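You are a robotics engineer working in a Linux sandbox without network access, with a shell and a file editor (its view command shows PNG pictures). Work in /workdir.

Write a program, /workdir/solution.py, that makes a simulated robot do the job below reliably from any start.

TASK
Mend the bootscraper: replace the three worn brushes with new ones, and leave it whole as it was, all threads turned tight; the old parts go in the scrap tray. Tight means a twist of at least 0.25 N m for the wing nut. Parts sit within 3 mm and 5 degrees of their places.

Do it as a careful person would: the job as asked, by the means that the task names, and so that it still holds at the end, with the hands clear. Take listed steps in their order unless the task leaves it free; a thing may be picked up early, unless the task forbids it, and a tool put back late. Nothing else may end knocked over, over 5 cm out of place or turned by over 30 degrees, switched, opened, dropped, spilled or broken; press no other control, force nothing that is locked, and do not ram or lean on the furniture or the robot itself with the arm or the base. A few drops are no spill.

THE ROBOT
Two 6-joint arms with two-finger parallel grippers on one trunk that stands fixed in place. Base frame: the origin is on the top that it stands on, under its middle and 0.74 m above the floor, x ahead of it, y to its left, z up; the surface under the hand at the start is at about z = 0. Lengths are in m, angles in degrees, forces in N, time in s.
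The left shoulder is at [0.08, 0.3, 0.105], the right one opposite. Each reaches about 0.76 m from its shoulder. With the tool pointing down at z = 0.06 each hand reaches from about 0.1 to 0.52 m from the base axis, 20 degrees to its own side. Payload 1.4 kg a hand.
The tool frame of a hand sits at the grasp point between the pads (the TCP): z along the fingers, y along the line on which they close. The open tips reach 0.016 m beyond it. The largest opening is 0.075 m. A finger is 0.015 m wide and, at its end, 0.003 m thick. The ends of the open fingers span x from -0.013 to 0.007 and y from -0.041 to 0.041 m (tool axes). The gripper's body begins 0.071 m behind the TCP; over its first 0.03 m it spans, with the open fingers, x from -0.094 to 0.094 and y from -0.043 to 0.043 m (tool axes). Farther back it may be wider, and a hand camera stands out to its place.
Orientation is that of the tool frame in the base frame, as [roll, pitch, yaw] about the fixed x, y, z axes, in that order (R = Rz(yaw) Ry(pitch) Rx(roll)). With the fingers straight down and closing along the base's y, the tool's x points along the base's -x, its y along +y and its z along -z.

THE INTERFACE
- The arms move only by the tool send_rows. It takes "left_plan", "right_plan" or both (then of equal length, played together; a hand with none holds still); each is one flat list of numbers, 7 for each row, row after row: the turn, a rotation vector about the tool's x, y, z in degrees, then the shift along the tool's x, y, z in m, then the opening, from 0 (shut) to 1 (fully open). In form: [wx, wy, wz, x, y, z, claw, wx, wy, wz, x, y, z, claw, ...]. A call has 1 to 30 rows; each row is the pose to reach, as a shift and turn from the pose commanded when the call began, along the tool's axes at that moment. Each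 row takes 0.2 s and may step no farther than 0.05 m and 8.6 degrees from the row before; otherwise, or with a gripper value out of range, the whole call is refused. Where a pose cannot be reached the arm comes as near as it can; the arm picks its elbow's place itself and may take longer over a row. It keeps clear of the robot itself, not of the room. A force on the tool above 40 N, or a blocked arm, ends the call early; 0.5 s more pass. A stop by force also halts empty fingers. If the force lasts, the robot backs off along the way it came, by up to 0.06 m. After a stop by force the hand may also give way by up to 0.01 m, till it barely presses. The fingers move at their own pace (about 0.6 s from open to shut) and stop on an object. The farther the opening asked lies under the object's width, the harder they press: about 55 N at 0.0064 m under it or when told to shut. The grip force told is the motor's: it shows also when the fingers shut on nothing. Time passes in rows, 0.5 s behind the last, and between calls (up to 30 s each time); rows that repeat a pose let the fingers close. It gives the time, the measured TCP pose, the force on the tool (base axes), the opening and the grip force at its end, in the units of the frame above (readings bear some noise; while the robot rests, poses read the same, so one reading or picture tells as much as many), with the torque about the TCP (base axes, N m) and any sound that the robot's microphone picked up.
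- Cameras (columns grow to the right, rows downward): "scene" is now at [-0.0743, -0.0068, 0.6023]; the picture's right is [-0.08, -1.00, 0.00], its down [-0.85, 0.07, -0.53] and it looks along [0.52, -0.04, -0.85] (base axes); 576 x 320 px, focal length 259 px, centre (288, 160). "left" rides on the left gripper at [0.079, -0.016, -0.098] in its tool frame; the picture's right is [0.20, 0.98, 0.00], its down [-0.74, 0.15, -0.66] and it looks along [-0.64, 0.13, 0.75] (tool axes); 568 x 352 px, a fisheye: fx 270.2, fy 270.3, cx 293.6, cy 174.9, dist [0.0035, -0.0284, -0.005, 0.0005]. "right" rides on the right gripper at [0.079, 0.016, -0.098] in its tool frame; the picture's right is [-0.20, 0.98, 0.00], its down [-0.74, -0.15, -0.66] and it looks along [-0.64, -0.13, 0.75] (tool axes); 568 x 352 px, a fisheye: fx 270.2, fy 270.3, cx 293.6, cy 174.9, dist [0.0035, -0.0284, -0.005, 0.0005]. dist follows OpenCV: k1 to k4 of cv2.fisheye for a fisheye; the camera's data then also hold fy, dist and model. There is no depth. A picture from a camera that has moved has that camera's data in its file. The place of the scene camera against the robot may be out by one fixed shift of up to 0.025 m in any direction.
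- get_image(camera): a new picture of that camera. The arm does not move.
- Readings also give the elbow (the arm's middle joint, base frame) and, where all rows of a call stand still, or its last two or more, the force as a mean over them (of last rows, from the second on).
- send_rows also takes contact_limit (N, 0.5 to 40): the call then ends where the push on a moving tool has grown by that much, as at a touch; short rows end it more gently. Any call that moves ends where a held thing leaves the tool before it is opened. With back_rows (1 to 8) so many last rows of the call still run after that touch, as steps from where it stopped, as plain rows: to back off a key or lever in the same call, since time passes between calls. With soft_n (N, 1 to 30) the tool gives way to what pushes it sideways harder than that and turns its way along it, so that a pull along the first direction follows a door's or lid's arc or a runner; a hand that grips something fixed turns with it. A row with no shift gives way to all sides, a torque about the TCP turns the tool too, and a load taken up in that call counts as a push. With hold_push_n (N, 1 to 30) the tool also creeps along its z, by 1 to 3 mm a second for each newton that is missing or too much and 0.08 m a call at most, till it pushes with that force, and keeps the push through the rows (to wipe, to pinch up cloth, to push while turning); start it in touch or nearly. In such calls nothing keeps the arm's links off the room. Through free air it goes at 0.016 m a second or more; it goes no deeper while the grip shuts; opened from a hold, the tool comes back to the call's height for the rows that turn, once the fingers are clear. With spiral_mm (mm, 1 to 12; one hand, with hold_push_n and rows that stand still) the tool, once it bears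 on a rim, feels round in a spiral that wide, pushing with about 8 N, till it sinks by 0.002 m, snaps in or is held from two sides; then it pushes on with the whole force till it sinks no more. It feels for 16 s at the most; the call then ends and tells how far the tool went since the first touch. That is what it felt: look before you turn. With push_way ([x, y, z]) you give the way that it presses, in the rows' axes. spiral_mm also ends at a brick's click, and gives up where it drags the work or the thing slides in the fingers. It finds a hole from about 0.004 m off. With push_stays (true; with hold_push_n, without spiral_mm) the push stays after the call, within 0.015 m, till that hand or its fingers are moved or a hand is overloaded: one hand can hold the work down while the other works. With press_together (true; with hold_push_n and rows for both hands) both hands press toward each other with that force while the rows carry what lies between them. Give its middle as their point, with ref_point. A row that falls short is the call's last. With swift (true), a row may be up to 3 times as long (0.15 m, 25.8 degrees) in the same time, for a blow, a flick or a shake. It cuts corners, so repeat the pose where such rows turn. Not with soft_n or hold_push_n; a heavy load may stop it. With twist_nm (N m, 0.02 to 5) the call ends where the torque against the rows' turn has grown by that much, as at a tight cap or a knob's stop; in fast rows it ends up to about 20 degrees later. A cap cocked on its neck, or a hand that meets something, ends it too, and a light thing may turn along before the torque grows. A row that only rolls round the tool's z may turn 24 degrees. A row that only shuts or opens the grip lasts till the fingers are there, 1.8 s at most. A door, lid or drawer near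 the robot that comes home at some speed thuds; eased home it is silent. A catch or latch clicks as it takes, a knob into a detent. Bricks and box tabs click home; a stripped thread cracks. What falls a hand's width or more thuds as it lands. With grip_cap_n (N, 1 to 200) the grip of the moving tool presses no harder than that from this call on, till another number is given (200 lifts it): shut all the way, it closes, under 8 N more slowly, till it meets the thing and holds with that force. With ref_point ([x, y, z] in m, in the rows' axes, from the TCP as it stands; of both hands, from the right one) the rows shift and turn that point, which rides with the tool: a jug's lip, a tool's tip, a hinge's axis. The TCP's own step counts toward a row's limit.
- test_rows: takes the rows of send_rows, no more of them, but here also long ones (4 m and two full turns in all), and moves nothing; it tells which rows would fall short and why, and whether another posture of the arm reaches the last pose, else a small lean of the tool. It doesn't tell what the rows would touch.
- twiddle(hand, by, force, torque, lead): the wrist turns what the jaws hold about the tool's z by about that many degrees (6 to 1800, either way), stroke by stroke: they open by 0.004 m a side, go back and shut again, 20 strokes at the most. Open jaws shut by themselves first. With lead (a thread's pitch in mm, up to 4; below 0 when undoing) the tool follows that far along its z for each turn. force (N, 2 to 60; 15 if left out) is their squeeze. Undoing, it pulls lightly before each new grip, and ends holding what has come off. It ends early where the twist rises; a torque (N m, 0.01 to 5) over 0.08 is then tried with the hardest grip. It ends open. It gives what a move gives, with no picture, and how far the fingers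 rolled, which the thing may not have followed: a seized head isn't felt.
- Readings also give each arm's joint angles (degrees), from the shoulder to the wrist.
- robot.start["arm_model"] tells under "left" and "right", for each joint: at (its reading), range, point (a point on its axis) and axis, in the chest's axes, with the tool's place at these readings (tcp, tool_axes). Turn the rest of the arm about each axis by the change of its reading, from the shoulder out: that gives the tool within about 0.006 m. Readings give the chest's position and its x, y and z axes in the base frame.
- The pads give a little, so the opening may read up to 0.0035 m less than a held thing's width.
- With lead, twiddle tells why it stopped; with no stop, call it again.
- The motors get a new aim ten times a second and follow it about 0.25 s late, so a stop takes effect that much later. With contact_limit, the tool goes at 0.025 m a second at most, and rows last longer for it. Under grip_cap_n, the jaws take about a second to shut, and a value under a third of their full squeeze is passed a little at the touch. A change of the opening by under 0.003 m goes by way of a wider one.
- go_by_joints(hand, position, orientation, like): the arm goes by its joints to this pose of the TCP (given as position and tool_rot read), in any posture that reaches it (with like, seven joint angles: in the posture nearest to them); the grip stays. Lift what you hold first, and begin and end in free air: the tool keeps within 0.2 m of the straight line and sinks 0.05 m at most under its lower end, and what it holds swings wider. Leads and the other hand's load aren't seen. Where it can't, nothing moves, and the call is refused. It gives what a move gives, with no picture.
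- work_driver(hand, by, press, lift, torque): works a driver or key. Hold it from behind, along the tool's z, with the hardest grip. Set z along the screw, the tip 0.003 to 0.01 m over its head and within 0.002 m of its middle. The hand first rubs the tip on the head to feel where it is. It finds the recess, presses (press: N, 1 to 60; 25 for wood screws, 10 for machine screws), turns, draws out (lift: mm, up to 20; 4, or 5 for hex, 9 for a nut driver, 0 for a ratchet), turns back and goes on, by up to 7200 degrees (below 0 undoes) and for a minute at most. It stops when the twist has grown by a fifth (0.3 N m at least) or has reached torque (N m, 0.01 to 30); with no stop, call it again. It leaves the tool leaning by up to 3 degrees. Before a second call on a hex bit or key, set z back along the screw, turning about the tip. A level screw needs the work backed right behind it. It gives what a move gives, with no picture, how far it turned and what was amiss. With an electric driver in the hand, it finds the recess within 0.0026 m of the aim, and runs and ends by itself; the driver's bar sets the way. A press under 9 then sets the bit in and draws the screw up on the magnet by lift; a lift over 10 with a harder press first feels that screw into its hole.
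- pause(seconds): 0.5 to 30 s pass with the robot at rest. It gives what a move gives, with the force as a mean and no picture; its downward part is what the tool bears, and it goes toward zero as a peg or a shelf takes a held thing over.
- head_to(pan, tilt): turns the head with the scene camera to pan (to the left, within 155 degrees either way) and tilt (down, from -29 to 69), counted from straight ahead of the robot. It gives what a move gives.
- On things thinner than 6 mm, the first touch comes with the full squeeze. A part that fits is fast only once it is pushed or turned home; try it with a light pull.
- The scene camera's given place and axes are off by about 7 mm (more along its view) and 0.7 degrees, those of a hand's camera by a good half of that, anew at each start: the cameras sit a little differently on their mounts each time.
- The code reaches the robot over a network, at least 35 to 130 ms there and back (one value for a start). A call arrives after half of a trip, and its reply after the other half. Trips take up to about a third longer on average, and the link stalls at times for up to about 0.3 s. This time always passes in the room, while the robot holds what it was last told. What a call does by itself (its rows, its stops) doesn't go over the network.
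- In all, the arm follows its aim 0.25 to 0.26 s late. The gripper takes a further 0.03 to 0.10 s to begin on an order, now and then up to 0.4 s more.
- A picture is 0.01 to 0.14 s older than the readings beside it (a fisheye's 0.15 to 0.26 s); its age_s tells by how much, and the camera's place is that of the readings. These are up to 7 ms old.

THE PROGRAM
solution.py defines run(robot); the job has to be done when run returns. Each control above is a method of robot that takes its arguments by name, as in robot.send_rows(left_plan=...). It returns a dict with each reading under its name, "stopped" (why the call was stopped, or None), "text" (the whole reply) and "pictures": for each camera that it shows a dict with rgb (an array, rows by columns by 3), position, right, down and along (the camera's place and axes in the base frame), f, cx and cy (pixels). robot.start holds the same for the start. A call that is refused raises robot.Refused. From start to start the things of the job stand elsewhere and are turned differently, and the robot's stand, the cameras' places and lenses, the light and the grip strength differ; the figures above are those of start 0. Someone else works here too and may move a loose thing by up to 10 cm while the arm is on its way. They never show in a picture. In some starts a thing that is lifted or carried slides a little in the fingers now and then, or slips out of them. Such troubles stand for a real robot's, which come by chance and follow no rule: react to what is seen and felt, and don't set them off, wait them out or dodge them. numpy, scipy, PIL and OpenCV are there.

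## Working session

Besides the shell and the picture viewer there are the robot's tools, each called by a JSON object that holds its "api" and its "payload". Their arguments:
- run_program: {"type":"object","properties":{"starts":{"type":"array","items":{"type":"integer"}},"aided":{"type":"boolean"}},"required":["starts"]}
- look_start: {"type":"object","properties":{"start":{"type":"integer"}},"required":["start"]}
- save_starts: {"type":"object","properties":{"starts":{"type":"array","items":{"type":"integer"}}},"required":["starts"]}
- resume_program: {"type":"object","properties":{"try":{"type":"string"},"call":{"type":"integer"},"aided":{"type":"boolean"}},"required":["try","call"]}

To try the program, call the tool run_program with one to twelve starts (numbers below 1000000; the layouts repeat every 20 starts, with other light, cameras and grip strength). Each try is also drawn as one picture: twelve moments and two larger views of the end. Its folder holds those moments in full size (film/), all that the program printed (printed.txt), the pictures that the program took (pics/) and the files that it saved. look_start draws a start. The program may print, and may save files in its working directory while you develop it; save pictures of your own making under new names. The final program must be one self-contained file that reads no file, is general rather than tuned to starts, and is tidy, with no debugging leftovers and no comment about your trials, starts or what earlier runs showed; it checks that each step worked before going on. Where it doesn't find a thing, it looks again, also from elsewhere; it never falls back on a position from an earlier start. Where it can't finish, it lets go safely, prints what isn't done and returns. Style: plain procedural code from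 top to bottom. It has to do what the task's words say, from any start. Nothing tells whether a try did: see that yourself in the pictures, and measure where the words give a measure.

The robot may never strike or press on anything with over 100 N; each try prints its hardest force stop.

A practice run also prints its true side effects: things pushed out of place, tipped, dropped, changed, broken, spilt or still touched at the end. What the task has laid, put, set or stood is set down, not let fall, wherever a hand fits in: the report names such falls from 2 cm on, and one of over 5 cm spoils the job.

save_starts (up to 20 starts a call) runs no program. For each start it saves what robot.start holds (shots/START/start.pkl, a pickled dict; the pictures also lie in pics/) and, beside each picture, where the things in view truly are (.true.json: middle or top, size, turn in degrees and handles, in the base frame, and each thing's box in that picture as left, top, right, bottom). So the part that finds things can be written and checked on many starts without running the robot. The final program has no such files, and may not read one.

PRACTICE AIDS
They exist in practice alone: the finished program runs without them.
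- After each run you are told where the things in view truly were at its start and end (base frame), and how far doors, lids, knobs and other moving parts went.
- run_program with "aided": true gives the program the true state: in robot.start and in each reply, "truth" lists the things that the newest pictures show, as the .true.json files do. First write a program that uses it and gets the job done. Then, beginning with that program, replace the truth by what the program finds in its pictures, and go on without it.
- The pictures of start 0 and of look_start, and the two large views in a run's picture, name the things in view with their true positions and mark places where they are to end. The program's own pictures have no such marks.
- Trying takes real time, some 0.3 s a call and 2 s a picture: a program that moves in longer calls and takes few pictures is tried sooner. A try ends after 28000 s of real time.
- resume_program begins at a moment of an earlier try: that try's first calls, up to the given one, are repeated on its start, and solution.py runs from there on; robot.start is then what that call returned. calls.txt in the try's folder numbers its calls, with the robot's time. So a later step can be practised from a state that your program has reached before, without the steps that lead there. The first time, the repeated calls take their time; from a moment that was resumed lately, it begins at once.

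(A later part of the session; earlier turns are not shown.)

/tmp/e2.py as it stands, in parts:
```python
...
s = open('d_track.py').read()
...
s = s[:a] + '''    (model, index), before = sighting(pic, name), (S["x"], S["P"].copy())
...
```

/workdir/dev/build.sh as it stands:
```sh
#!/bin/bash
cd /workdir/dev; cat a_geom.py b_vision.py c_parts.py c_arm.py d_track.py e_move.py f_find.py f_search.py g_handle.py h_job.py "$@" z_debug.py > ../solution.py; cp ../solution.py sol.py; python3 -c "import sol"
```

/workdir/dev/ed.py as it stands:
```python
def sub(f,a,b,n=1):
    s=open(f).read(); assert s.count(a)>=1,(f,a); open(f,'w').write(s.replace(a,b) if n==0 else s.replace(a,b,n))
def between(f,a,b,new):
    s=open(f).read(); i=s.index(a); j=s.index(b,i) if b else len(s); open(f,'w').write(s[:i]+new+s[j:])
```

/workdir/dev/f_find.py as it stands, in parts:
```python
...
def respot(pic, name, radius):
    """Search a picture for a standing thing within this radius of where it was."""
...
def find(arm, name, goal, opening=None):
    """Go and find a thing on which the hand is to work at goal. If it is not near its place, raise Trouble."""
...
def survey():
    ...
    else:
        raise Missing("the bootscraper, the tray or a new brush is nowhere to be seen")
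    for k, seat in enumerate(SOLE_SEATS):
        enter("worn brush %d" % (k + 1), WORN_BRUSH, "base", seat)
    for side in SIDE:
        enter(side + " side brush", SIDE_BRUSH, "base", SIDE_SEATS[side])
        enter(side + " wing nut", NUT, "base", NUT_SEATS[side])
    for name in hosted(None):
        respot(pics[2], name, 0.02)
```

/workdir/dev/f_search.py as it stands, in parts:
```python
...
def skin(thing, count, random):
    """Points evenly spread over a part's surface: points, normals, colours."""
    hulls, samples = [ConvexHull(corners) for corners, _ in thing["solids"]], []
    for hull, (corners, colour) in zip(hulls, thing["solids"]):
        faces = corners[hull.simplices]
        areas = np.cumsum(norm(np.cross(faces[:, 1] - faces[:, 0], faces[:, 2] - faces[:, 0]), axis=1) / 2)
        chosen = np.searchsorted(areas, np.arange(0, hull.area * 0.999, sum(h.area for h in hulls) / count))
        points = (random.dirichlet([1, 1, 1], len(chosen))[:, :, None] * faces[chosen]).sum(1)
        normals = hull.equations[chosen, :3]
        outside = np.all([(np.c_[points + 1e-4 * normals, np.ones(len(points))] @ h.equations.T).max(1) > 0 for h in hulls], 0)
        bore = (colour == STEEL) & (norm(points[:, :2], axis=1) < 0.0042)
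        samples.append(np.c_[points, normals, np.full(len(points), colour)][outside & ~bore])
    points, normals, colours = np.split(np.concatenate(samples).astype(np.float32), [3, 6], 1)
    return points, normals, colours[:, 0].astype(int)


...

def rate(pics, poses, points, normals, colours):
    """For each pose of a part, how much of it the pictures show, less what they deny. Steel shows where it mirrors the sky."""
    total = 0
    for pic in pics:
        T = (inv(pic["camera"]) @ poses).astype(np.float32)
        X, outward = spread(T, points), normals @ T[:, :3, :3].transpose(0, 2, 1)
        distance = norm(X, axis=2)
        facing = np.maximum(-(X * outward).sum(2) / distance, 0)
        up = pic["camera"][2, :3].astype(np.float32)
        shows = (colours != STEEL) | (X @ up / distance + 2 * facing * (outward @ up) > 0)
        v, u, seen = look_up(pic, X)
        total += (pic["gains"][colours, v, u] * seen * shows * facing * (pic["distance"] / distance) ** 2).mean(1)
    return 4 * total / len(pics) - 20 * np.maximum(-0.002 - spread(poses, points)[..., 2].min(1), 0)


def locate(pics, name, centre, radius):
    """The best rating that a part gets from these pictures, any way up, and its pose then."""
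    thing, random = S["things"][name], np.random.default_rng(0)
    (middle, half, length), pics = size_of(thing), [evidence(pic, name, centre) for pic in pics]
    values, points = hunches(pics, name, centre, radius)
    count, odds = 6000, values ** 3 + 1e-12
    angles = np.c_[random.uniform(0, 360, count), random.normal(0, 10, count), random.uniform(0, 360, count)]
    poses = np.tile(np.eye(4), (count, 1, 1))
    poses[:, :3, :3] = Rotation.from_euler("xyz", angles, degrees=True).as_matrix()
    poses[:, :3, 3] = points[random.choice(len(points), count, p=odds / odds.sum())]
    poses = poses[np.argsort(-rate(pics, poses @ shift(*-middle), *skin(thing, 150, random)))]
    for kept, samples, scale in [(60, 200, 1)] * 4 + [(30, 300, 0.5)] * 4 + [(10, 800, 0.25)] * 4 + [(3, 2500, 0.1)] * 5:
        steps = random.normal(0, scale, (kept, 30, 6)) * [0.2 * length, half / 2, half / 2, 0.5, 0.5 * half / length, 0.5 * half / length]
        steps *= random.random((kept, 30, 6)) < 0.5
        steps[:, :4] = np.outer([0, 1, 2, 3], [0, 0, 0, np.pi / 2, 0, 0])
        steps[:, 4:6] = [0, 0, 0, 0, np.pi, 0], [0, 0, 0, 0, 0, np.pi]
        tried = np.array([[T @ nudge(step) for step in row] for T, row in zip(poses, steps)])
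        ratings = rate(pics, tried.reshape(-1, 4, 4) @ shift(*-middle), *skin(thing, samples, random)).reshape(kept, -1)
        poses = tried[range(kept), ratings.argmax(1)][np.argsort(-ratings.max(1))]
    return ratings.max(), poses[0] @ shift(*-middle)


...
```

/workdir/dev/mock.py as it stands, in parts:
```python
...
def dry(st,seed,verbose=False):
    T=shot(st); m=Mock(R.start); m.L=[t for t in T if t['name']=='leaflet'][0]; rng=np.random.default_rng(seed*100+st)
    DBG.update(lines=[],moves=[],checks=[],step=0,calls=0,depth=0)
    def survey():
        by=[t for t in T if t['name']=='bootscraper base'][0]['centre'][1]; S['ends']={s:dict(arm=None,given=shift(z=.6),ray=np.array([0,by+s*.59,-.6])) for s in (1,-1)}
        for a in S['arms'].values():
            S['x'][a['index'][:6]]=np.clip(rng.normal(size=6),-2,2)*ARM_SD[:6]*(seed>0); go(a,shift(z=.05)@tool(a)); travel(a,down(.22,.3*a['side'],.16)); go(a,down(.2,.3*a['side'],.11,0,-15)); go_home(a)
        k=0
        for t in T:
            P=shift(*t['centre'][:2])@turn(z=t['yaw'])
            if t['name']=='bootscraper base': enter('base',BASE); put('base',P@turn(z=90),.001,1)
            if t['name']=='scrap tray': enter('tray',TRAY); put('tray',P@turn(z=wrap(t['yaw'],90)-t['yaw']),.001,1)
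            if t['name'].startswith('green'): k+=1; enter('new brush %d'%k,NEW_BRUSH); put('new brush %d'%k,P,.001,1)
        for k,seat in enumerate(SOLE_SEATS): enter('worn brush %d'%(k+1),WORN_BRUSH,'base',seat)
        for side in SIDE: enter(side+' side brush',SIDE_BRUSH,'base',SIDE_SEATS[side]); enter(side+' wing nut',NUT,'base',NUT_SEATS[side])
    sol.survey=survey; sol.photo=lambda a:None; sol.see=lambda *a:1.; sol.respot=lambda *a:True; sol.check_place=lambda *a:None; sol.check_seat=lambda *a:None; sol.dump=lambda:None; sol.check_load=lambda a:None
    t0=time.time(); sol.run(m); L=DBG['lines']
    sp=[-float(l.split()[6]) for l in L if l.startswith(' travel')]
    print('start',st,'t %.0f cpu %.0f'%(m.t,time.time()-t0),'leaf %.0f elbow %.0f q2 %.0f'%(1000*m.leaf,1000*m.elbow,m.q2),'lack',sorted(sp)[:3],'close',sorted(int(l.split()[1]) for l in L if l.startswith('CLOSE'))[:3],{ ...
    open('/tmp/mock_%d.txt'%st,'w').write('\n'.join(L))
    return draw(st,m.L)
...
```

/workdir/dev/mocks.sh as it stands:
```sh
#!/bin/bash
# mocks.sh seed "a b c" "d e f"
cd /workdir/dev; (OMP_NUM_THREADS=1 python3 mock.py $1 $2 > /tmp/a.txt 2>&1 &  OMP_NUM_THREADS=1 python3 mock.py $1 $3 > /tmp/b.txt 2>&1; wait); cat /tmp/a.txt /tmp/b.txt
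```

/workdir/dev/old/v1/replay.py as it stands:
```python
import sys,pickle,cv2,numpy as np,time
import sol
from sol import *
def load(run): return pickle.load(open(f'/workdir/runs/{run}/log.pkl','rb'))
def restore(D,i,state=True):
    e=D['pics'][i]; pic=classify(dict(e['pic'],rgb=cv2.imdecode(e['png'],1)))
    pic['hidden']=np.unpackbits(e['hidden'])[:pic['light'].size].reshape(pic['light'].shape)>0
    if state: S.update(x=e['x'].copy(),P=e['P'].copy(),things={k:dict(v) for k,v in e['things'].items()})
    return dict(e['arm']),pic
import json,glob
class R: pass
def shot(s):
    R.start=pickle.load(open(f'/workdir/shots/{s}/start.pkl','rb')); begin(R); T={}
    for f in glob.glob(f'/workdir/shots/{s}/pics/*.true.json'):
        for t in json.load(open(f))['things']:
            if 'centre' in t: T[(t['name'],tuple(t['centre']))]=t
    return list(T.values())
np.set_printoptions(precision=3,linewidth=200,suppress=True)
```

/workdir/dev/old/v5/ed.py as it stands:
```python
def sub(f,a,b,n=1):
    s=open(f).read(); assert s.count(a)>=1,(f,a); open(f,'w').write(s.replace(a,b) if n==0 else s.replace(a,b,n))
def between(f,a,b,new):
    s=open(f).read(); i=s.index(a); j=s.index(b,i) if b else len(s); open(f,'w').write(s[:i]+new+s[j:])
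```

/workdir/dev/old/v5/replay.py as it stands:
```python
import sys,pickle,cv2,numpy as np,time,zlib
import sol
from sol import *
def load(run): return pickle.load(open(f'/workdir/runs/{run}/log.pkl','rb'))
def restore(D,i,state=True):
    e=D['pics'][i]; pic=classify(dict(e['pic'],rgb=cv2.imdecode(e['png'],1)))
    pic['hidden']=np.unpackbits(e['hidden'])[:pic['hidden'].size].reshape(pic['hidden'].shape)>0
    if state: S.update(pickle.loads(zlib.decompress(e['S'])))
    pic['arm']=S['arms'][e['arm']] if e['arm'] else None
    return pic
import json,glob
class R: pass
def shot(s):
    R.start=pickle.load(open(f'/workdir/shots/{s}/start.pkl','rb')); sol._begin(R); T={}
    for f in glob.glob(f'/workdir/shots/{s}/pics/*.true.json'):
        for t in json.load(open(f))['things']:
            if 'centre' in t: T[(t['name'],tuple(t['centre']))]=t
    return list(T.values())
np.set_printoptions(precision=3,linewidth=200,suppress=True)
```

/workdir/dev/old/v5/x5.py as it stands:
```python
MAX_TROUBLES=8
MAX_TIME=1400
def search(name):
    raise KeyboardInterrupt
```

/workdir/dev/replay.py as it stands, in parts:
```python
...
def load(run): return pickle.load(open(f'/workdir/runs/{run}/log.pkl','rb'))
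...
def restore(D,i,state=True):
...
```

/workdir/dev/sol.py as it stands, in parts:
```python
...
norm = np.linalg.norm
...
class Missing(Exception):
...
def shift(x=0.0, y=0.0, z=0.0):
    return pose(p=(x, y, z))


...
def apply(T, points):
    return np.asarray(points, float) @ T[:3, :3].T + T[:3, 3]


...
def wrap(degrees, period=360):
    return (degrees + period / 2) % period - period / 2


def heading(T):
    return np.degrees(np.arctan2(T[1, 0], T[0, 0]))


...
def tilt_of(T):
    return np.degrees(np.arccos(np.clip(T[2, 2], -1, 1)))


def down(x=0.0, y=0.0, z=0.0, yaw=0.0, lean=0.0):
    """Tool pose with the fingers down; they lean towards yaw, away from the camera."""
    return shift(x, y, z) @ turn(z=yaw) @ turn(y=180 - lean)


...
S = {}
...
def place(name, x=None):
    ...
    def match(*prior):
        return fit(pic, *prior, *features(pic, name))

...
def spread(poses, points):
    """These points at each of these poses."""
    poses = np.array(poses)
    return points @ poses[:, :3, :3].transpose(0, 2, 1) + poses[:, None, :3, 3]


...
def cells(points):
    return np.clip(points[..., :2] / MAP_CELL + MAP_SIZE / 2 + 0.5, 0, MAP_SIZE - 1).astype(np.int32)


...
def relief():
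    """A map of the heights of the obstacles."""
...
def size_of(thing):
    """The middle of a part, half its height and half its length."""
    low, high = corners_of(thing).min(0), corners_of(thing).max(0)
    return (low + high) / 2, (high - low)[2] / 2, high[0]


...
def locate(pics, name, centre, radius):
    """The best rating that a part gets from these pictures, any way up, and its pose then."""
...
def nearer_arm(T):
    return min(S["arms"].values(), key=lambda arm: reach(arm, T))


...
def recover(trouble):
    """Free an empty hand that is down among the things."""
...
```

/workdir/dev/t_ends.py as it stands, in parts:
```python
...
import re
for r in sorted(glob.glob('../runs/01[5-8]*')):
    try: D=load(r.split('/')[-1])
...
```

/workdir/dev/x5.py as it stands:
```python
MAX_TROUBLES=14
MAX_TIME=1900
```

```bash
cd /workdir/dev; python3 view.py 018_start68 2 0.9 28 29 30 32 raw; grep -n "^def spot" -A42 b_vision.py | sed -n 1,75p | cut -d- -f2- 
```

```text
261:def spot(pics, marks, period, centre, radius, z, least):
    """Where things with these coloured boxes stand at height z: (score, pose), best first."""
    cell, band = 0.003 + radius / 400, 0.012
    size = max(norm(np.maximum(-low, high)[:2]) for low, high, _, _ in marks) + band
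    xs, ys = centre[0] + ticks(radius + size, cell), centre[1] + ticks(radius + size, cell)
    maps = []
    for low, high, colour, _ in marks:
        colour = np.max([np.minimum(*(overhead(pic, pic["maps"][colour], xs, ys, z + end[2]) for end in (low, high)))
                         for pic in pics], 0)
        bare = np.min([overhead(pic, pic["maps"][TABLE], xs, ys, z + high[2], 9) for pic in pics], 0)
        maps.append((colour, colour + np.where(bare < 2, -0.5 * bare, 0.2).astype(np.float32)))
    x, y = np.meshgrid(ticks(size, cell), ticks(size, cell))
    best, yaws = np.zeros((len(ys), len(xs))), np.zeros((len(ys), len(xs)))
    for yaw in range(-period // 2, period // 2, 4):
        local, score, total = apply(turn(z=-yaw), np.stack([x, y, 0 * x], -1))[..., :2], 0, 0
        for (low, high, _, _), (around, inside) in zip(marks, maps):
            outside = np.maximum(low[:2] - local, local - high[:2]).max(-1)
            kernel = np.clip(-outside / cell, -1, 1) * (np.abs(outside) < band)
            score = score + sweep(inside, kernel.clip(0, 1)) + sweep(around, kernel.clip(-1, 0))
            total += kernel.clip(0, 1).sum()
        yaws[score / total > best] = yaw
        best = np.maximum(best, score / total)
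    x, y = np.meshgrid(xs, ys)
    best[np.hypot(x - centre[0], y - centre[1]) > radius] = 0
    found = []
    while best.max() > least:
        i = np.unravel_index(best.argmax(), best.shape)
        found.append((best[i], shift(x[i], y[i], z) @ turn(z=yaws[i])))
        local = apply(inv(found[-1][1]), np.stack([x, y, 0 * x], -1))
        best[(np.abs(local[..., 0]) < size + 0.03) & (np.abs(local[..., 1]) < 0.035)] = 0
    return found


HUB_TOP = 0.012


297:def spot_nut(pic, centre, radius, z, least):
    """Where upright wing nuts stand, best first: a dark bore in a bright ring, and two wing tips that mirror the sky."""
    cell = 0.0005
    xs, ys = centre[0] + ticks(radius + 0.02, cell), centre[1] + ticks(radius + 0.02, cell)
    logs = np.log(pic["img"] + 6)
    light = overhead(pic, logs[..., 2], xs, ys, z + HUB_TOP)
    x, y = np.meshgrid(ticks(0.008, cell), ticks(0.008, cell))
    r, angle = np.hypot(x, y), np.degrees(np.arctan2(y, x))
    areas = [r < 0.004] + [(np.abs(r - 0.006) < 0.001) & (np.abs(wrap(angle - a)) < 30) for a in range(0, 360, 45)]
    bore, *ring = (sweep(light, area / area.sum()) for area in areas)
    score = ((np.min(ring, 0) + np.mean(ring, 0)) / 2 - bore) * (sweep(1.0 * (light == 0), r < 0.008) < 0.5)
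    x, y = np.meshgrid(xs, ys)
    score[np.hypot(x - centre[0], y - centre[1]) > radius] = 0
    tint, found = cv2.GaussianBlur(logs[..., 2] - logs[..., 1], (0, 0), 2), []
    while score.max() > least and len(found) < 4:
        i = np.unravel_index(score.argmax(), score.shape)
        poses = [shift(x[i], y[i], z) @ turn(z=yaw) for yaw in range(-90, 90, 4)]
        tips = [apply(inv(pic["camera"]) @ T, [(0.0155, 0, 0.021), (-0.0155, 0, 0.021)]) for T in poses]
        found.append((score[i], poses[sample(tint, np.array([pixels(pic, X) for X in tips])).sum(1).argmax()]))
        score[np.hypot(x - x[i], y - y[i]) < 0.02] = 0
    return found
```

View /workdir/pics/m.png

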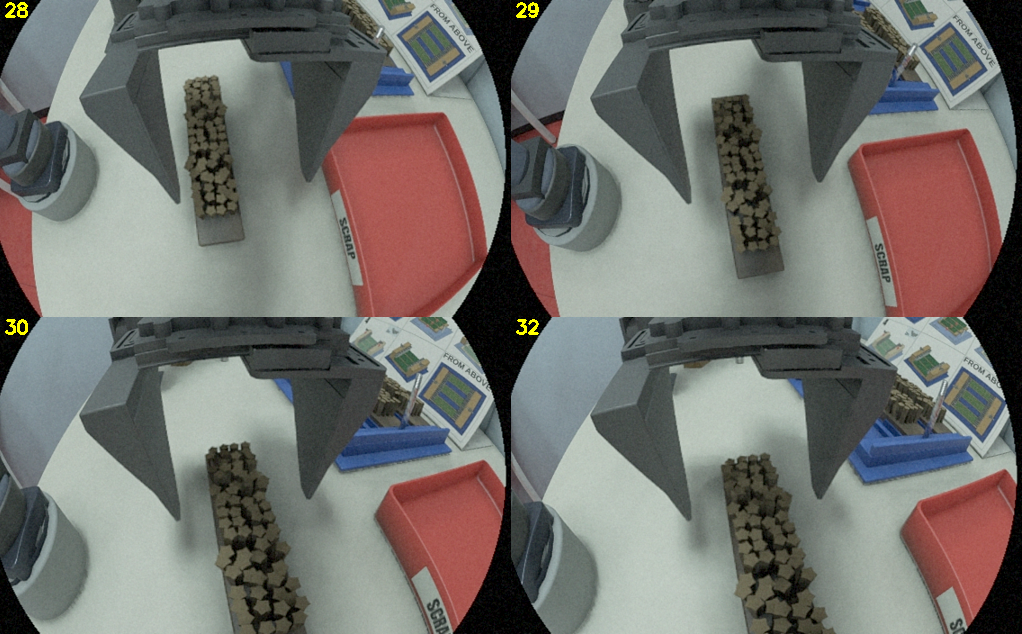

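```bash
cd /workdir/dev; cat > e4.py <<'E'
from ed import *
sub('f_find.py','''        respot(pics[2], name, 0.02)
''','''        respot(pics[2], name, 0.02)
    try:
        find(nearer_arm(place("tray")), "tray", shift(*place("tray")[:3, 3]) @ down(0, 0, 0.03))
    except Trouble as trouble:
        recover(trouble)
''')
E
PYTHONPATH=. python3 e4.py; ./build.sh x5.py; ls t_*.py; grep -l locate t_*.py; cat t_loc*.py | head -50
```

```text
t_ask.py
t_b2.py
t_b3.py
t_ba.py
t_ba_collect.py
t_batch.py
t_cal.py
t_cal2.py
t_cal3.py
t_chk.py
t_close.py
t_collect.py
t_cover.py
t_dbg.py
t_elbow.py
t_ends.py
t_far.py
t_far2.py
t_h2.py
t_hole.py
t_hunch.py
t_lag.py
t_load.py
t_loc.py
t_loc2.py
t_loose.py
t_nut.py
t_nutcrop.py
t_nutput.py
t_nutviews.py
t_q.py
t_rail.py
t_see.py
t_sideput.py
t_survey.py
t_table.py
t_tint.py
t_tray.py
t_tray2.py
t_tuft.py
t_up.py
t_way.py
t_worn.py
t_ask.py
t_loc.py
from ov import *
KIND={'nut':NUT,'worn':WORN_BRUSH,'new':NEW_BRUSH,'side':SIDE_BRUSH}
def fresh():
    for n,t in S['things'].items():
        for k,K in KIND.items():
            if k in n: t.update(K)
def draw_solids(pic,T,thing,w,label,out=300):
    mid=apply(inv(eye(pic))@T,[size_of(thing)[0]]); c=pixels(pic,mid)[0]; sc=out/w
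    im=cv2.resize(cv2.getRectSubPix(pic['rgb'],(w,w),tuple(c.astype(float)))[:,:,::-1],(out,out),interpolation=cv2.INTER_CUBIC); im=(255*(im/255.)**.7).astype(np.uint8)
    for corners,col in thing['solids']:
        P=np.concatenate([t*corners[:,None]+(1-t)*corners for t in (.25,.5)]).reshape(-1,3)
        uv=(pixels(pic,apply(inv(eye(pic))@T,P))-c)*sc+out/2-.5
        cv2.polylines(im,[cv2.convexHull(np.round(uv*16).astype(np.int32))],True,(0,255,255) if col in (WOOD,STEEL) else (255,0,255),1,cv2.LINE_AA,4)
    im=np.ascontiguousarray(im[::-1,::-1]); cv2.putText(im,str(label),(4,16),0,.6,(0,255,255),2); return im
def case(run,idx,name,centre,radius,key):
    D=load(run); pics=[restore(D,i) for i in idx]; fresh(); S['things'][name].update(lost=True,host=None)
    for p in pics: p['arm']=p['arm'] and S['arms'][p['arm']['name']]
    t0=time.time(); T,r=locate(pics,name,np.array(centre),radius); th=S['things'][name]; c=apply(T,size_of(th)[0])
    t=min([t for t in D['pics'][min(idx[-1]+1,len(D['pics'])-1)]['truth']+D['pics'][idx[-1]]['truth'] if t['name'].startswith(key)],key=lambda t:norm(c-t['centre']))
    print(run,idx,'r %.2f'%r,'cpu %.1f'%(time.time()-t0),'c',(1000*c).round(),'err',(1000*(c-t['centre'])).round(1),'yaw %.0f/%.0f tilt %.0f/%.0f'%(heading(T),t['yaw'],tilt_of(T),t['tilt']))
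    return [draw_solids(p,T,th,100 if key=='wing' else 340,i) for p,i in zip(pics,idx)]
if __name__=='__main__':
    ims=[]
    for k,p in enumerate([(.355,-.206,.097),(.219,-.43,.008),(.423,-.378,.012),(.356,-.137,.021)]):
        ims+=case('012_start40',[13+5*k,14+5*k,15+5*k],'right wing nut',np.array(p)+[.02,.01,0],.08,'wing')
    mont(ims,6)
from t_loc import *
ims=[]
ims+=case('011_start35',[28,29,30],'worn brush 1',(.25,-.13,.02),.15,'worn')
ims+=case('011_start24',[28,29,30],'worn brush 1',(.30,.07,.02),.15,'worn')
ims+=case('011_start23',[24,25,26],'left side brush',(.36,.3,.04),.15,'black')
ims+=case('011_start20',[73,74,76],'right side brush',(.17,-.47,.02),.15,'black')
mont(ims,6)
```

```bash
cd /workdir/dev; cat > t_insp.py <<'E'
from replay import *
import re,sol
old=sol.rate
def rate2(pics,poses,points,normals,colours):
    P=spread(poses,points); x,y=np.moveaxis(cells(P),-1,0)
    return old(pics,poses,points,normals,colours)-W*np.maximum((P[...,2]-G[0][y,x]).min(1)-0.003,0)
G=[None]; n=0
for r in sorted(glob.glob('../runs/'+sys.argv[1])):
    try: D=load(r.split('/')[-1])
    except Exception: continue
    ph=[]
    for l in D['lines']:
        if l.startswith('PHOTO'): ph.append(int(l.split()[1]))
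        m=re.match(r'  INSPECT (.*?) \[([^\]]*)\] (\d) rating (\S+)',l)
        if m and int(m.group(3)) and float(m.group(4))>.15:
            n+=1
            if n%2!=int(sys.argv[2]): continue
            name=m.group(1); c=np.array(m.group(2).split(),float)/1000; idx=ph[-int(m.group(3)):]
            pics=[restore(D,i) for i in idx]
            for p in pics: p['arm']=S['arms'][p['arm']['name']]
            th=S['things'][name]; key={"new": "green", "wor": "worn"}.get(name[:3], "wing" if "nut" in name else "black")
            tr=[t for t in (D['pics'][idx[-1]]['truth'] or [])+(D['pics'][min(idx[-1]+1,len(D['pics'])-1)]['truth'] or []) if t['name'].startswith(key)]
            if not tr: continue
            out=[]; G[0]=cv2.dilate(relief(),np.ones((3,3)))
            for W in 0,10:
                sol.rate=rate2; rt,T=locate(pics,name,c,.08+size_of(th)[2]); cc=apply(T,size_of(th)[0]); t=min(tr,key=lambda t:norm(cc-t['centre']))
                out.append('r%.2f e%-14s y%4.0f t%4.0f'%(rt,(1000*(cc-t['centre'])).round().astype(int),wrap(heading(T)-t['yaw'],180),tilt_of(T)))
            print(r[-11:].replace('start',''),key,len(idx),'z%3.0f t%3.0f |'%(1000*t['centre'][2],t['tilt']),' | '.join(out),flush=True)
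E
(OMP_NUM_THREADS=1 python3 t_insp.py '01[78]*' 0 > /tmp/a.txt 2>&1 &  OMP_NUM_THREADS=1 python3 t_insp.py '01[78]*' 1 > /tmp/b.txt 2>&1; wait); cat /tmp/a.txt /tmp/b.txt | sort -s -k1,1
```

```text
017_24 worn 2 z 19 t  0 | r0.63 e[-6  1  3]     y   0 t  12 | r0.63 e[-3  0  2]     y  -1 t  12
017_24 worn 2 z 19 t  0 | r0.63 e[-4  2  3]     y  -0 t  13 | r0.64 e[-2  1  2]     y  -1 t  12
017_24 worn 2 z 19 t  0 | r0.64 e[-6  1  2]     y  -2 t  16 | r0.64 e[1 1 2]        y  -0 t  11
017_24 worn 2 z 19 t  0 | r0.60 e[6 4 7]        y  -1 t  14 | r0.63 e[ 1 -1  0]     y  -2 t   6
017_24 worn 2 z 19 t  0 | r0.60 e[18  0  2]     y  -2 t  99 | r0.60 e[15  1  4]     y  -2 t  99
017_24 worn 2 z 19 t  0 | r0.64 e[-7  0  3]     y  -1 t  11 | r0.65 e[0 0 1]        y  -2 t  11
017_32 wing 3 z 11 t  0 | r0.32 e[1 0 1]        y  -0 t   2 | r0.32 e[1 0 1]        y  -0 t   2
017_41 worn 2 z 19 t  0 | r0.54 e[ 1 10  2]     y   1 t  98 | r0.53 e[ 2 12  3]     y  -0 t 101
017_41 green 2 z 19 t  0 | r0.54 e[ 4 -1  0]     y   1 t   3 | r0.54 e[4 1 2]        y   1 t   4
017_41 green 3 z 19 t  0 | r0.43 e[ 5 -3  8]     y  -1 t   7 | r0.44 e[ 5 -5  4]     y  -1 t   3
017_47 black 3 z 54 t  0 | r0.21 e[ 3 -2 -3]     y -90 t   4 | r0.21 e[ 3 -2 -3]     y -90 t   4
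017_47 black 3 z 54 t  0 | r0.20 e[ 1 -2 -3]     y -90 t   4 | r0.20 e[ 1 -2 -3]     y -90 t   4
017_47 black 3 z 54 t  0 | r0.19 e[ 1 -4 -3]     y  89 t   8 | r0.19 e[ 1 -4 -3]     y  89 t   8
017_47 black 3 z 54 t  0 | r0.27 e[-1 -2 -1]     y -89 t   5 | r0.27 e[-1 -2 -1]     y -89 t   5
017_47 green 1 z 19 t  0 | r0.81 e[ 1 11  1]     y  -1 t   2 | r0.80 e[ 1 10  1]     y  -1 t   6
017_47 black 3 z 54 t  0 | r0.19 e[ 2 -2 -4]     y  90 t   5 | r0.19 e[ 2 -2 -4]     y  90 t   5
017_47 black 3 z 54 t  0 | r0.21 e[ 1 -1  0]     y -89 t   3 | r0.21 e[ 1 -1  0]     y -89 t   3
017_47 black 3 z 54 t  0 | r0.22 e[ 1 -1 -3]     y -90 t   4 | r0.22 e[ 1 -1 -3]     y -90 t   4
017_47 black 3 z 54 t  0 | r0.21 e[ 4  0 -2]     y -90 t   2 | r0.21 e[ 4  0 -2]     y -90 t   2
017_47 black 3 z 54 t  0 | r0.18 e[ 1 -1 -2]     y -89 t   4 | r0.18 e[ 1 -1 -2]     y -89 t   4
017_47 green 2 z 19 t  0 | r0.49 e[ 2 -2  2]     y   0 t  11 | r0.47 e[ 2 -1  2]     y  -1 t  10
017_48 black 3 z 54 t  0 | r0.23 e[ 3  1 -4]     y -89 t   4 | r0.23 e[ 3  1 -4]     y -89 t   4
017_48 black 3 z 54 t  0 | r0.32 e[ 1  0 -4]     y -88 t   3 | r0.32 e[ 1  0 -4]     y -88 t   3
017_48 black 3 z 54 t  0 | r0.34 e[-1  0 -3]     y -89 t   1 | r0.34 e[-1  0 -3]     y -89 t   1
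017_48 black 3 z 54 t  0 | r0.24 e[ 3  0 -5]     y -89 t   3 | r0.24 e[ 3  0 -5]     y -89 t   3
017_48 black 3 z 54 t  0 | r0.23 e[ 4  0 -4]     y -89 t   2 | r0.23 e[ 4  0 -4]     y -89 t   2
017_48 black 3 z 54 t  0 | r0.22 e[ 3  0 -4]     y -90 t   3 | r0.22 e[ 3  0 -4]     y -90 t   3
017_48 worn 3 z 19 t  0 | r0.60 e[ 13 -23   3]  y  -4 t 100 | r0.61 e[ 11 -24   0]  y  -2 t  91
017_48 worn 3 z 31 t 94 | r0.37 e[ 2  2 -6]     y   4 t 104 | r0.37 e[ 2  2 -6]     y   4 t 104
017_48 black 3 z 54 t  0 | r0.23 e[ 3  0 -4]     y -89 t   3 | r0.23 e[ 3  0 -4]     y -89 t   3
017_48 black 3 z 54 t  0 | r0.22 e[ 3  0 -3]     y -90 t   4 | r0.22 e[ 3  0 -3]     y -90 t   4
017_48 black 3 z 54 t  0 | r0.22 e[ 2  1 -5]     y -89 t   4 | r0.22 e[ 2  1 -5]     y -89 t   4
017_48 black 3 z 54 t  0 | r0.28 e[ 3  0 -2]     y -89 t   3 | r0.28 e[ 3  0 -2]     y -89 t   3
017_48 black 3 z 54 t  0 | r0.39 e[-2  0 -4]     y -89 t   1 | r0.39 e[-2  0 -4]     y -89 t   1
017_48 worn 3 z 27 t  0 | r0.58 e[ 1  3 -2]     y   2 t  25 | r0.58 e[ 1  3 -2]     y   2 t  25
017_48 worn 3 z 31 t 94 | r0.46 e[-2 12 -7]     y  -2 t 104 | r0.45 e[  0  10 -10]  y  -3 t   8
017_48 worn 3 z 19 t 97 | r0.47 e[  2 -21   1]  y  -1 t  88 | r0.49 e[  5 -24   2]  y  -1 t  83
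018_62 green 3 z 27 t  0 | r0.60 e[2 1 1]        y  -1 t   4 | r0.60 e[2 1 1]        y  -1 t   4
018_66 black 3 z 32 t  0 | r0.72 e[ 1  5 -1]     y  90 t   1 | r0.73 e[ 0  1 -1]     y -90 t   0
018_66 black 3 z 32 t  0 | r0.53 e[-3  1  0]     y  89 t   0 | r0.54 e[ 0  2 -1]     y -90 t   0
018_68 worn 2 z 19 t  0 | r0.52 e[ 0 18  0]     y   3 t  92 | r0.52 e[ 2 20 -1]     y   1 t  90
018_68 worn 2 z 19 t  0 | r0.51 e[  0 -19   1]  y   1 t 177 | r0.51 e[ 4 -8  0]     y   2 t   1
018_73 green 1 z 19 t  0 | r0.42 e[-10  -8   7]  y   2 t  12 | r0.43 e[-13  -8   7]  y  -4 t  11
018_73 green 1 z 19 t  0 | r0.39 e[-1 -5  5]     y  -1 t  10 | r0.40 e[-3 -6  6]     y   1 t  11
018_73 green 1 z 19 t  0 | r0.37 e[-26 -15  14]  y -20 t  13 | r0.37 e[-17 -12   9]  y -14 t  14
018_73 green 1 z 19 t  0 | r0.36 e[-15  -5  14]  y -11 t  16 | r0.35 e[-17  -6  12]  y   1 t  20
018_73 green 1 z 19 t  0 | r0.37 e[-61 -11  27]  y -42 t  22 | r0.35 e[-33  -7  16]  y -29 t  15
018_73 green 1 z 19 t  0 | r0.40 e[-2 -1  6]     y   2 t  12 | r0.39 e[-10  -2   8]  y  -3 t  16
018_73 green 1 z 19 t  0 | r0.53 e[-13  -8  12]  y  -7 t  23 | r0.54 e[-3 -4  6]     y  -2 t  15
018_73 green 1 z 19 t  0 | r0.46 e[-10  -4   7]  y -10 t   9 | r0.44 e[-16  -2  10]  y -10 t  13
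018_73 green 1 z 19 t  0 | r0.43 e[-38 -12  21]  y -13 t  24 | r0.42 e[-10  -3   7]  y  -9 t  11
018_73 green 1 z 19 t  0 | r0.38 e[-65  -2  30]  y -54 t  22 | r0.40 e[-65 -12  29]  y -42 t  27
018_73 green 1 z 19 t  0 | r0.47 e[-34 -13  25]  y  -5 t  25 | r0.47 e[-32 -13  22]  y -20 t  19
018_73 green 1 z 19 t  0 | r0.41 e[-44 -19  21]  y -18 t  31 | r0.41 e[-67 -12  29]  y -43 t  27
018_73 green 1 z 19 t  0 | r0.44 e[-61 -11  29]  y -31 t  28 | r0.43 e[-27  -5  15]  y -16 t  15
018_79 green 3 z 19 t  0 | r0.50 e[ 6 -1  1]     y   1 t   6 | r0.50 e[7 0 1]        y   1 t   7
018_79 wing 3 z 11 t  0 | r0.28 e[ 1  6 -3]     y  -2 t   2 | r0.28 e[ 1  5 -3]     y  -0 t   2
018_79 wing 3 z 11 t  0 | r0.24 e[ 0  4 -3]     y  -2 t   2 | r0.24 e[ 0  4 -3]     y  -2 t   2
018_79 wing 1 z 11 t  0 | r0.31 e[ 19 -97  64]  y  43 t 107 | r0.35 e[ 20 -98  64]  y  54 t 107
018_79 wing 3 z 11 t  0 | r0.27 e[-2  5 -2]     y  -1 t   2 | r0.26 e[-2  5 -2]     y  -3 t   2
018_79 wing 1 z 11 t  0 | r0.18 e[  1 -99  49]  y  67 t 163 | r0.17 e[  9 -94  51]  y  45 t 166
018_79 wing 3 z 11 t  0 | r0.29 e[ 2  3 -2]     y  -1 t   3 | r0.29 e[ 2  3 -2]     y  -1 t   3
```

```bash
cd /workdir/dev; sed -i 's/W\*np.maximum((P\[...,2\]-G\[0\]\[y,x\]).min(1)-0.003,0)/W*np.maximum((poses@[*size_of(th)[0],1])[:,2]-G[0][y,x].max(1)-size_of(th)[1]-0.003,0)/; s/for W in 0,10:/for W in (15,):/; s/G\[0\]=cv2.dilate(relief(),np.ones((3,3)))/G[0]=relief()/' t_insp.py; (OMP_NUM_THREADS=1 python3 t_insp.py '01[78]*' 0 > /tmp/a.txt 2>&1 &  OMP_NUM_THREADS=1 python3 t_insp.py '01[78]*' 1 > /tmp/b.txt 2>&1; wait); cat /tmp/a.txt /tmp/b.txt | sort -s -k1,1 | grep -v "black 3 z 54"
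```

```text
017_24 worn 2 z 19 t  0 | r0.63 e[ 8 -1 -1]     y  -1 t   2
017_24 worn 2 z 19 t  0 | r0.64 e[-1  0  1]     y  -2 t   9
017_24 worn 2 z 19 t  0 | r0.64 e[ 8 -2  1]     y  -1 t   8
017_24 worn 2 z 19 t  0 | r0.63 e[1 0 1]        y  -0 t  12
017_24 worn 2 z 19 t  0 | r0.61 e[6 0 2]        y  -0 t   8
017_24 worn 2 z 19 t  0 | r0.64 e[1 2 2]        y   0 t  10
017_32 wing 3 z 11 t  0 | r0.32 e[1 0 0]        y   0 t   3
017_41 worn 2 z 19 t  0 | r0.53 e[ 1 13  2]     y   1 t 100
017_41 green 2 z 19 t  0 | r0.54 e[5 1 2]        y  -0 t  13
017_41 green 3 z 19 t  0 | r0.44 e[ 4 -5  2]     y   0 t   3
017_47 green 1 z 19 t  0 | r0.80 e[1 8 2]        y  -2 t   4
017_47 green 2 z 19 t  0 | r0.48 e[ 3 -3  1]     y   1 t   8
017_48 worn 3 z 19 t  0 | r0.61 e[ 13 -23   0]  y  -3 t  94
017_48 worn 3 z 31 t 94 | r0.38 e[ 4  1 -7]     y   3 t 104
017_48 worn 3 z 27 t  0 | r0.58 e[ 1  3 -2]     y   2 t  25
017_48 worn 3 z 31 t 94 | r0.44 e[  0   8 -11]  y  -4 t   4
017_48 worn 3 z 19 t 97 | r0.47 e[  4 -22  -1]  y  -2 t  89
018_62 green 3 z 27 t  0 | r0.60 e[2 1 1]        y  -1 t   4
018_66 black 3 z 32 t  0 | r0.73 e[ 1  3 -2]     y -90 t   1
018_66 black 3 z 32 t  0 | r0.52 e[-5  4 -1]     y  90 t   8
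018_68 worn 2 z 19 t  0 | r0.51 e[ 0 16  0]     y   4 t  87
018_68 worn 2 z 19 t  0 | r0.51 e[  1 -14   0]  y  -2 t  92
018_73 green 1 z 19 t  0 | r0.44 e[ 3 -3  1]     y  -1 t   7
018_73 green 1 z 19 t  0 | r0.38 e[ 1 -5  2]     y  -6 t   5
018_73 green 1 z 19 t  0 | r0.32 e[-10  -9   2]  y -18 t   4
018_73 green 1 z 19 t  0 | r0.32 e[-1  0  3]     y -13 t   4
018_73 green 1 z 19 t  0 | r0.30 e[-15 -10   3]  y -21 t  11
018_73 green 1 z 19 t  0 | r0.41 e[1 0 2]        y  -1 t  10
018_73 green 1 z 19 t  0 | r0.55 e[-2 -5  3]     y  -4 t  12
018_73 green 1 z 19 t  0 | r0.41 e[-12  -3   4]  y  -9 t  10
018_73 green 1 z 19 t  0 | r0.35 e[-11  -4   3]  y -14 t  12
018_73 green 1 z 19 t  0 | r0.33 e[-11  -7   4]  y -19 t   7
018_73 green 1 z 19 t  0 | r0.44 e[ 5 -2  3]     y   7 t  10
018_73 green 1 z 19 t  0 | r0.32 e[-18  -9   4]  y -21 t  17
018_73 green 1 z 19 t  0 | r0.38 e[-8 -4  6]     y -11 t   9
018_79 green 3 z 19 t  0 | r0.51 e[ 7 -1 -1]     y   1 t   4
018_79 wing 3 z 11 t  0 | r0.29 e[ 1  6 -3]     y  -1 t   2
018_79 wing 3 z 11 t  0 | r0.24 e[ 0  4 -3]     y  -5 t   4
018_79 wing 1 z 11 t  0 | r0.25 e[  18 -101   62] y  43 t 107
018_79 wing 3 z 11 t  0 | r0.26 e[-2  5 -2]     y  -1 t   2
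018_79 wing 1 z 11 t  0 | r0.23 e[  5 -98  55]  y  62 t 106
018_79 wing 3 z 11 t  0 | r0.29 e[ 2  3 -2]     y  -1 t   3
```

```bash
cd /workdir/dev; cat > e5.py <<'E'
from ed import *
sub('f_search.py','''    """Points evenly spread over a part's surface: points, normals, colours."""''','''    """Points evenly spread over a part's surface, counted from its middle: points, normals, colours."""''')
sub('f_search.py','''    return points, normals, colours[:, 0].astype(int)''','''    return points - size_of(thing)[0].astype(np.float32), normals, colours[:, 0].astype(int)''')
sub('f_search.py','''def rate(pics, poses, points, normals, colours):
    """For each pose of a part, how much of it the pictures show, less what they deny. Steel shows where it mirrors the sky."""''',
'''def rate(pics, ground, poses, points, normals, colours):
    """For each pose of a part, how much of it the pictures show, less what they deny and less if it does not rest.

    Steel shows where it mirrors the sky."""''')
sub('f_search.py','''    return 4 * total / len(pics) - 20 * np.maximum(-0.002 - spread(poses, points)[..., 2].min(1), 0)
''','''    X = spread(poses, points)
    x, y = np.moveaxis(cells(X), -1, 0)
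    sunk, raised = -X[..., 2].min(1), poses[:, 2, 3] - ground[y, x].max(1) - points[:, 2].max()
    return 4 * total / len(pics) - 20 * np.maximum(sunk - 0.002, 0) - 15 * np.maximum(raised - 0.003, 0)
''')
sub('f_search.py','''    thing, random = S["things"][name], np.random.default_rng(0)
''','''    thing, random, ground = S["things"][name], np.random.default_rng(0), relief()
''')
sub('f_search.py','rate(pics, poses @ shift(*-middle), *skin','rate(pics, ground, poses, *skin')
sub('f_search.py','rate(pics, tried.reshape(-1, 4, 4) @ shift(*-middle), *skin','rate(pics, ground, tried.reshape(-1, 4, 4), *skin')
E
PYTHONPATH=. python3 e5.py; ./build.sh x5.py; sed -i 's/sol.rate=rate2; //' t_insp.py; (OMP_NUM_THREADS=1 python3 t_insp.py '01[2-6]*' 0 > /tmp/a.txt 2>&1 &  OMP_NUM_THREADS=1 python3 t_insp.py '01[2-6]*' 1 > /tmp/b.txt 2>&1; wait); cat /tmp/a.txt /tmp/b.txt | sort -s -k1,1 | grep -v "black 3 z 54" | head -60
```

```text
013_40 wing 3 z  8 t122 | r0.62 e[ 0  5 -2]     y  -3 t 122
013_40 wing 3 z  8 t 90 | r0.45 e[-2  5 -1]     y  -1 t  87
013_40 wing 3 z  8 t 90 | r0.49 e[-1  5 -1]     y  -4 t  87
013_40 wing 3 z  8 t 90 | r0.75 e[ 0  4 -1]     y  -3 t  87
013_40 wing 3 z  8 t 90 | r0.40 e[-1  5  0]     y  -4 t  87
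013_40 wing 3 z  8 t 90 | r0.46 e[ 0  6 -1]     y  -0 t  88
013_40 wing 3 z  8 t 90 | r0.59 e[ 0  9 -2]     y   2 t  88
013_40 wing 3 z  8 t 90 | r0.61 e[ 1 10 -2]     y  -3 t  90
013_40 wing 3 z  8 t 90 | r0.61 e[-2  7 -2]     y  -2 t  88
013_40 wing 3 z  8 t122 | r0.51 e[-2  8 -2]     y  -3 t 123
013_40 wing 3 z  8 t 90 | r0.55 e[ 5  7 -2]     y  24 t  90
013_40 wing 3 z  8 t 90 | r0.63 e[ 0  9 -2]     y  -2 t  93
013_40 wing 3 z  8 t 90 | r0.59 e[-2  8 -2]     y  -6 t  87
013_40 wing 3 z  8 t122 | r0.70 e[-1  3 -2]     y  -3 t 114
013_40 wing 3 z  8 t 90 | r0.46 e[-1  6 -1]     y  -3 t  88
013_40 wing 3 z  8 t 90 | r0.45 e[ 1  5 -2]     y   3 t  92
013_40 wing 3 z  8 t 90 | r0.45 e[ 0  5 -1]     y   2 t  89
013_40 wing 3 z  8 t 90 | r0.47 e[ 1  5 -2]     y   2 t  91
013_40 wing 3 z  8 t 90 | r0.46 e[ 0  6 -2]     y   4 t  90
013_40 wing 3 z  8 t 90 | r0.49 e[-2  5 -1]     y  -5 t  87
013_40 wing 3 z  8 t 90 | r0.60 e[ 0 11 -2]     y  -6 t  87
013_40 wing 3 z  8 t 90 | r0.57 e[-2  7 -2]     y  -6 t  90
013_40 wing 3 z  8 t122 | r0.44 e[-2  9 -2]     y  -2 t 122
013_40 wing 3 z  8 t 90 | r0.57 e[-2  8 -2]     y   1 t  90
013_40 wing 3 z  8 t 90 | r0.51 e[ 0 10 -1]     y  -2 t  91
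013_40 wing 3 z  8 t 90 | r0.59 e[ 0  7 -2]     y -10 t  89
014_40 wing 3 z  8 t 90 | r0.63 e[-3  4  0]     y  -3 t  91
014_40 wing 3 z  8 t122 | r0.68 e[-2  2 -1]     y  -4 t 113
014_40 wing 3 z  8 t 90 | r0.24 e[ 0  6 -1]     y  -0 t  86
015_40 wing 3 z  8 t122 | r0.65 e[-2  3 -2]     y  -3 t 114
015_40 wing 3 z  8 t122 | r0.65 e[-3  4 -1]     y  -2 t 119
015_40 wing 3 z  8 t 90 | r0.64 e[-3  3 -2]     y  -2 t  92
015_40 wing 3 z  8 t122 | r0.60 e[-2  1 -2]     y  14 t 116
015_40 wing 3 z  8 t 90 | r0.65 e[-3  3 -1]     y  -2 t  93
015_40 wing 3 z  8 t 90 | r0.73 e[-3  4  0]     y  -1 t  86
016_40 wing 3 z  8 t122 | r0.66 e[-2  3  0]     y  -4 t 113
016_40 wing 3 z 11 t  0 | r0.29 e[-3  4  0]     y  -1 t   3
016_40 wing 3 z  8 t 90 | r0.62 e[-4  4  1]     y  -3 t  90
```

```bash
cd /workdir/dev; python3 - <<'E'
from ed import *
sub('mock.py',"""NUT_SEATS[side])
    sol.survey""","""NUT_SEATS[side])
        find(nearer_arm(place("tray")), "tray", shift(*place("tray")[:3, 3]) @ down(0, 0, 0.03))
    sol.survey""")
sub('mock.py',"""[l for l in L if l.startswith(('TROUBLE','NOT'))][:3]""","""' '.join('%s%s(%d,%d)%s'%(l.split()[1][0],l.split()[2][0],*[float(v)/10 for v in l.split('[')[1].split(']')[0].split()],'' if l.endswith('0.02') else '!') for l in L if l.startswith('  PARK')),[l for l in L if l.startswith(('TROUBLE','NOT'))][:3]""")
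sub('mock.py',"""{k[:4]:(len(v),round(1000*np.mean(v)),round(1000*np.max(v))) for k,v in m.h.items()},""","")
E
timeout 570 ./mocks.sh 1 "0 2 3 4 5 7 8 13" "1 6 9 10 11 12 15 19"
```

```text
Done: the new brushes are in, both wing nuts are tight, and the worn brushes are in the tray.
start 0 t 590 cpu 47 leaf 36 elbow 4 q2 41 lack [-0.0, -0.0, -0.0] close [5] | rs:r15 ls:r15 wb:r10 wb:r10 wb:r10 nb:l10 nb:r10 nb:l10 nb:r10 nb:l20 ls:r15 lw:r15 rs:r15 rw:r10 rw(30,-60) rs(18,-54) lw(22,-20) ls(6,-56) nb(18,0) nb(18,0) []
Done: the new brushes are in, both wing nuts are tight, and the worn brushes are in the tray.
start 2 t 571 cpu 40 leaf 25 elbow 42 q2 41 lack [-0.0, -0.0, -0.0] close [5] | rs:r15 ls:l15 wb:r10 wb:r10 wb:r10 nb:l10 nb:r10 nb:l10 nb:l10 ls:l15 lw:l10 rs:r15 rw:r10 rw(20,-18) rs(24,-48) lw(22,44) ls(30,44) nb(18,0) []
Done: the new brushes are in, both wing nuts are tight, and the worn brushes are in the tray.
start 3 t 592 cpu 43 leaf 46 elbow 13 q2 34 lack [-1.0, -0.0, -0.0] close [3, 4, 5] | rs:l15 ls:l15 wb:l10 wb:r10 wb:l20 wb:l10 nb:l10 nb:l10 nb:l10/10 ls:l15 lw:l10 rs:l15 rw:l10 rw(20,18) rs(24,50) lw(4,58) ls(20,68) wb(18,0) []
Done: the new brushes are in, both wing nuts are tight, and the worn brushes are in the tray.
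start 4 t 581 cpu 41 leaf 21 elbow 41 q2 41 lack [-0.0, -0.0, -0.0] close [] | rs:l15 ls:l15 wb:r10 wb:r20 wb:l10 wb:r10 nb:l10 nb:l10 nb:l10/-5 ls:l15 lw:l10 rs:l15 rw:r15 rw(20,-18) rs(12,56) lw(20,18) ls(36,54) wb(18,0) []
Done: the new brushes are in, both wing nuts are tight, and the worn brushes are in the tray.
start 5 t 565 cpu 39 leaf 31 elbow 2 q2 41 lack [-0.0, -0.0, -0.0] close [5] | rs:r15 ls:l15 wb:r10 wb:r10 wb:r10 nb:l10 nb:r10 nb:l10 nb:l10 ls:l15 lw:l10 rs:r15 rw:r10 rw(16,-46) rs(12,-56) lw(36,34) ls(28,46) nb(18,0)! []
Done: the new brushes are in, both wing nuts are tight, and the worn brushes are in the tray.
start 7 t 566 cpu 45 leaf 36 elbow 2 q2 41 lack [-0.0, -0.0, -0.0] close [] | rs:r15 ls:l15 wb:r10 wb:r10 wb:r10 nb:r20 nb:l10 nb:l10 ls:l15 lw:l10 rs:r15 rw:r10 rw(16,-46) rs(12,-56) lw(28,34) ls(28,46) []
Done: the new brushes are in, both wing nuts are tight, and the worn brushes are in the tray.
start 8 t 578 cpu 46 leaf 27 elbow 18 q2 34 lack [-0.0, -0.0, -0.0] close [] | rs:l15 ls:l15 wb:l10 wb:r10 wb:l20 wb:l10 nb:l10 nb:l10 nb:l10 ls:l15 lw:l10 rs:l15 rw:l10 rw(22,40) rs(4,58) lw(20,18) ls(22,68) wb(18,0) []
Done: the new brushes are in, both wing nuts are tight, and the worn brushes are in the tray.
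start 13 t 614 cpu 61 leaf 31 elbow 4 q2 40 lack [-0.0, -0.0, -0.0] close [5] | rs:r15 ls:r15 wb:r10 wb:r10 wb:r10 nb:l10 nb:r10 nb:l10 nb:r10 nb:l30/-5 nb:r10 ls:r15 lw:r15 rs:r15 rw:r10 rw(30,-60) rs(18,-54) lw(12,-12) ls(6,-56) nb(18,4) nb(18,4) nb(18,4) []
Done: the new brushes are in, both wing nuts are tight, and the worn brushes are in the tray.
start 1 t 578 cpu 60 leaf 36 elbow 44 q2 40 lack [-4.0, -0.0, -0.0] close [6] | rs:r15 ls:r15 wb:r10 wb:r10 wb:r10 nb:r0 nb:l10 nb:r10 nb:l20 ls:r15 lw:r15 rs:r15 rw:r10 rw(20,-18) rs(18,-54) lw(32,-60) ls(6,-56) nb(18,0) []
Done: the new brushes are in, both wing nuts are tight, and the worn brushes are in the tray.
start 6 t 571 cpu 56 leaf 31 elbow 43 q2 41 lack [-0.0, -0.0, -0.0] close [] | rs:r15 ls:r15 wb:r10 wb:r10 wb:r10 nb:l10 nb:r10 nb:r20 nb:l20 ls:r15 lw:r15 rs:r15 rw:r10 rw(20,-18) rs(18,-54) lw(32,-60) ls(6,-56) nb(18,0) []
Done: the new brushes are in, both wing nuts are tight, and the worn brushes are in the tray.
start 9 t 567 cpu 39 leaf 38 elbow 7 q2 41 lack [-0.0, -0.0, -0.0] close [] | rs:r15 ls:l15 wb:r10 wb:r10 wb:r10 nb:l10 nb:r10 nb:l10 nb:l10 ls:l15 lw:l10 rs:r15 rw:r10 rw(20,-18) rs(24,-48) lw(24,48) ls(30,42) nb(18,0) []
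Done: the new brushes are in, both wing nuts are tight, and the worn brushes are in the tray.
start 10 t 570 cpu 45 leaf 30 elbow 38 q2 41 lack [-0.0, -0.0, -0.0] close [6] | rs:r15 ls:r15 wb:r10 wb:r10 wb:r10 nb:l10 nb:r10 nb:r20 nb:l20 ls:r15 lw:r15 rs:r15 rw:r10 rw(30,-60) rs(18,-54) lw(12,-12) ls(6,-56) nb(18,4) []
Done: the new brushes are in, both wing nuts are tight, and the worn brushes are in the tray.
start 11 t 565 cpu 43 leaf 24 elbow 2 q2 41 lack [-0.0, -0.0, -0.0] close [] | rs:r15 ls:l15 wb:r10 wb:r10 wb:r10 nb:l10 nb:r10 nb:l10 nb:l10 ls:l15 lw:l10 rs:r15 rw:r10 rw(20,-18) rs(24,-48) lw(12,48) ls(28,46) nb(18,0) []
Done: the new brushes are in, both wing nuts are tight, and the worn brushes are in the tray.
start 12 t 580 cpu 47 leaf 43 elbow 27 q2 41 lack [-0.0, -0.0, -0.0] close [] | rs:l15 ls:l15 wb:r10 wb:r20 wb:l10 wb:r10 nb:l10 nb:l10 nb:l10 ls:l15 lw:l10 rs:l15 rw:r15 rw(20,-18) rs(12,56) lw(30,30) ls(34,58) wb(18,0) []
Done: the new brushes are in, both wing nuts are tight, and the worn brushes are in the tray.
start 15 t 569 cpu 47 leaf 25 elbow 8 q2 41 lack [-0.0, -0.0, -0.0] close [5] | rs:r15 ls:r15 wb:r10 wb:r10 wb:r10 nb:l10 nb:r10 nb:r10 nb:l30 ls:r15 lw:r10 rs:r15 rw:r10 rw(6,-56) rs(14,-56) lw(18,-16) ls(32,-58) nb(18,0)! []
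Done: the new brushes are in, both wing nuts are tight, and the worn brushes are in the tray.
start 19 t 572 cpu 64 leaf 23 elbow 8 q2 44 lack [-0.0, -0.0, -0.0] close [5] | rs:r15 ls:r15 wb:r10 wb:r10 wb:r10 nb:l10 nb:r10 nb:l20 nb:l30 ls:r15 lw:r10 rs:r15 rw:r10 rw(6,-56) rs(14,-56) lw(16,-12) ls(32,-58) nb(20,8) []
```

```bash
cd /workdir/dev; ./build.sh x5.py; mkdir -p old/v9; cp *.py old/v9/
```

```text
(no output)
```

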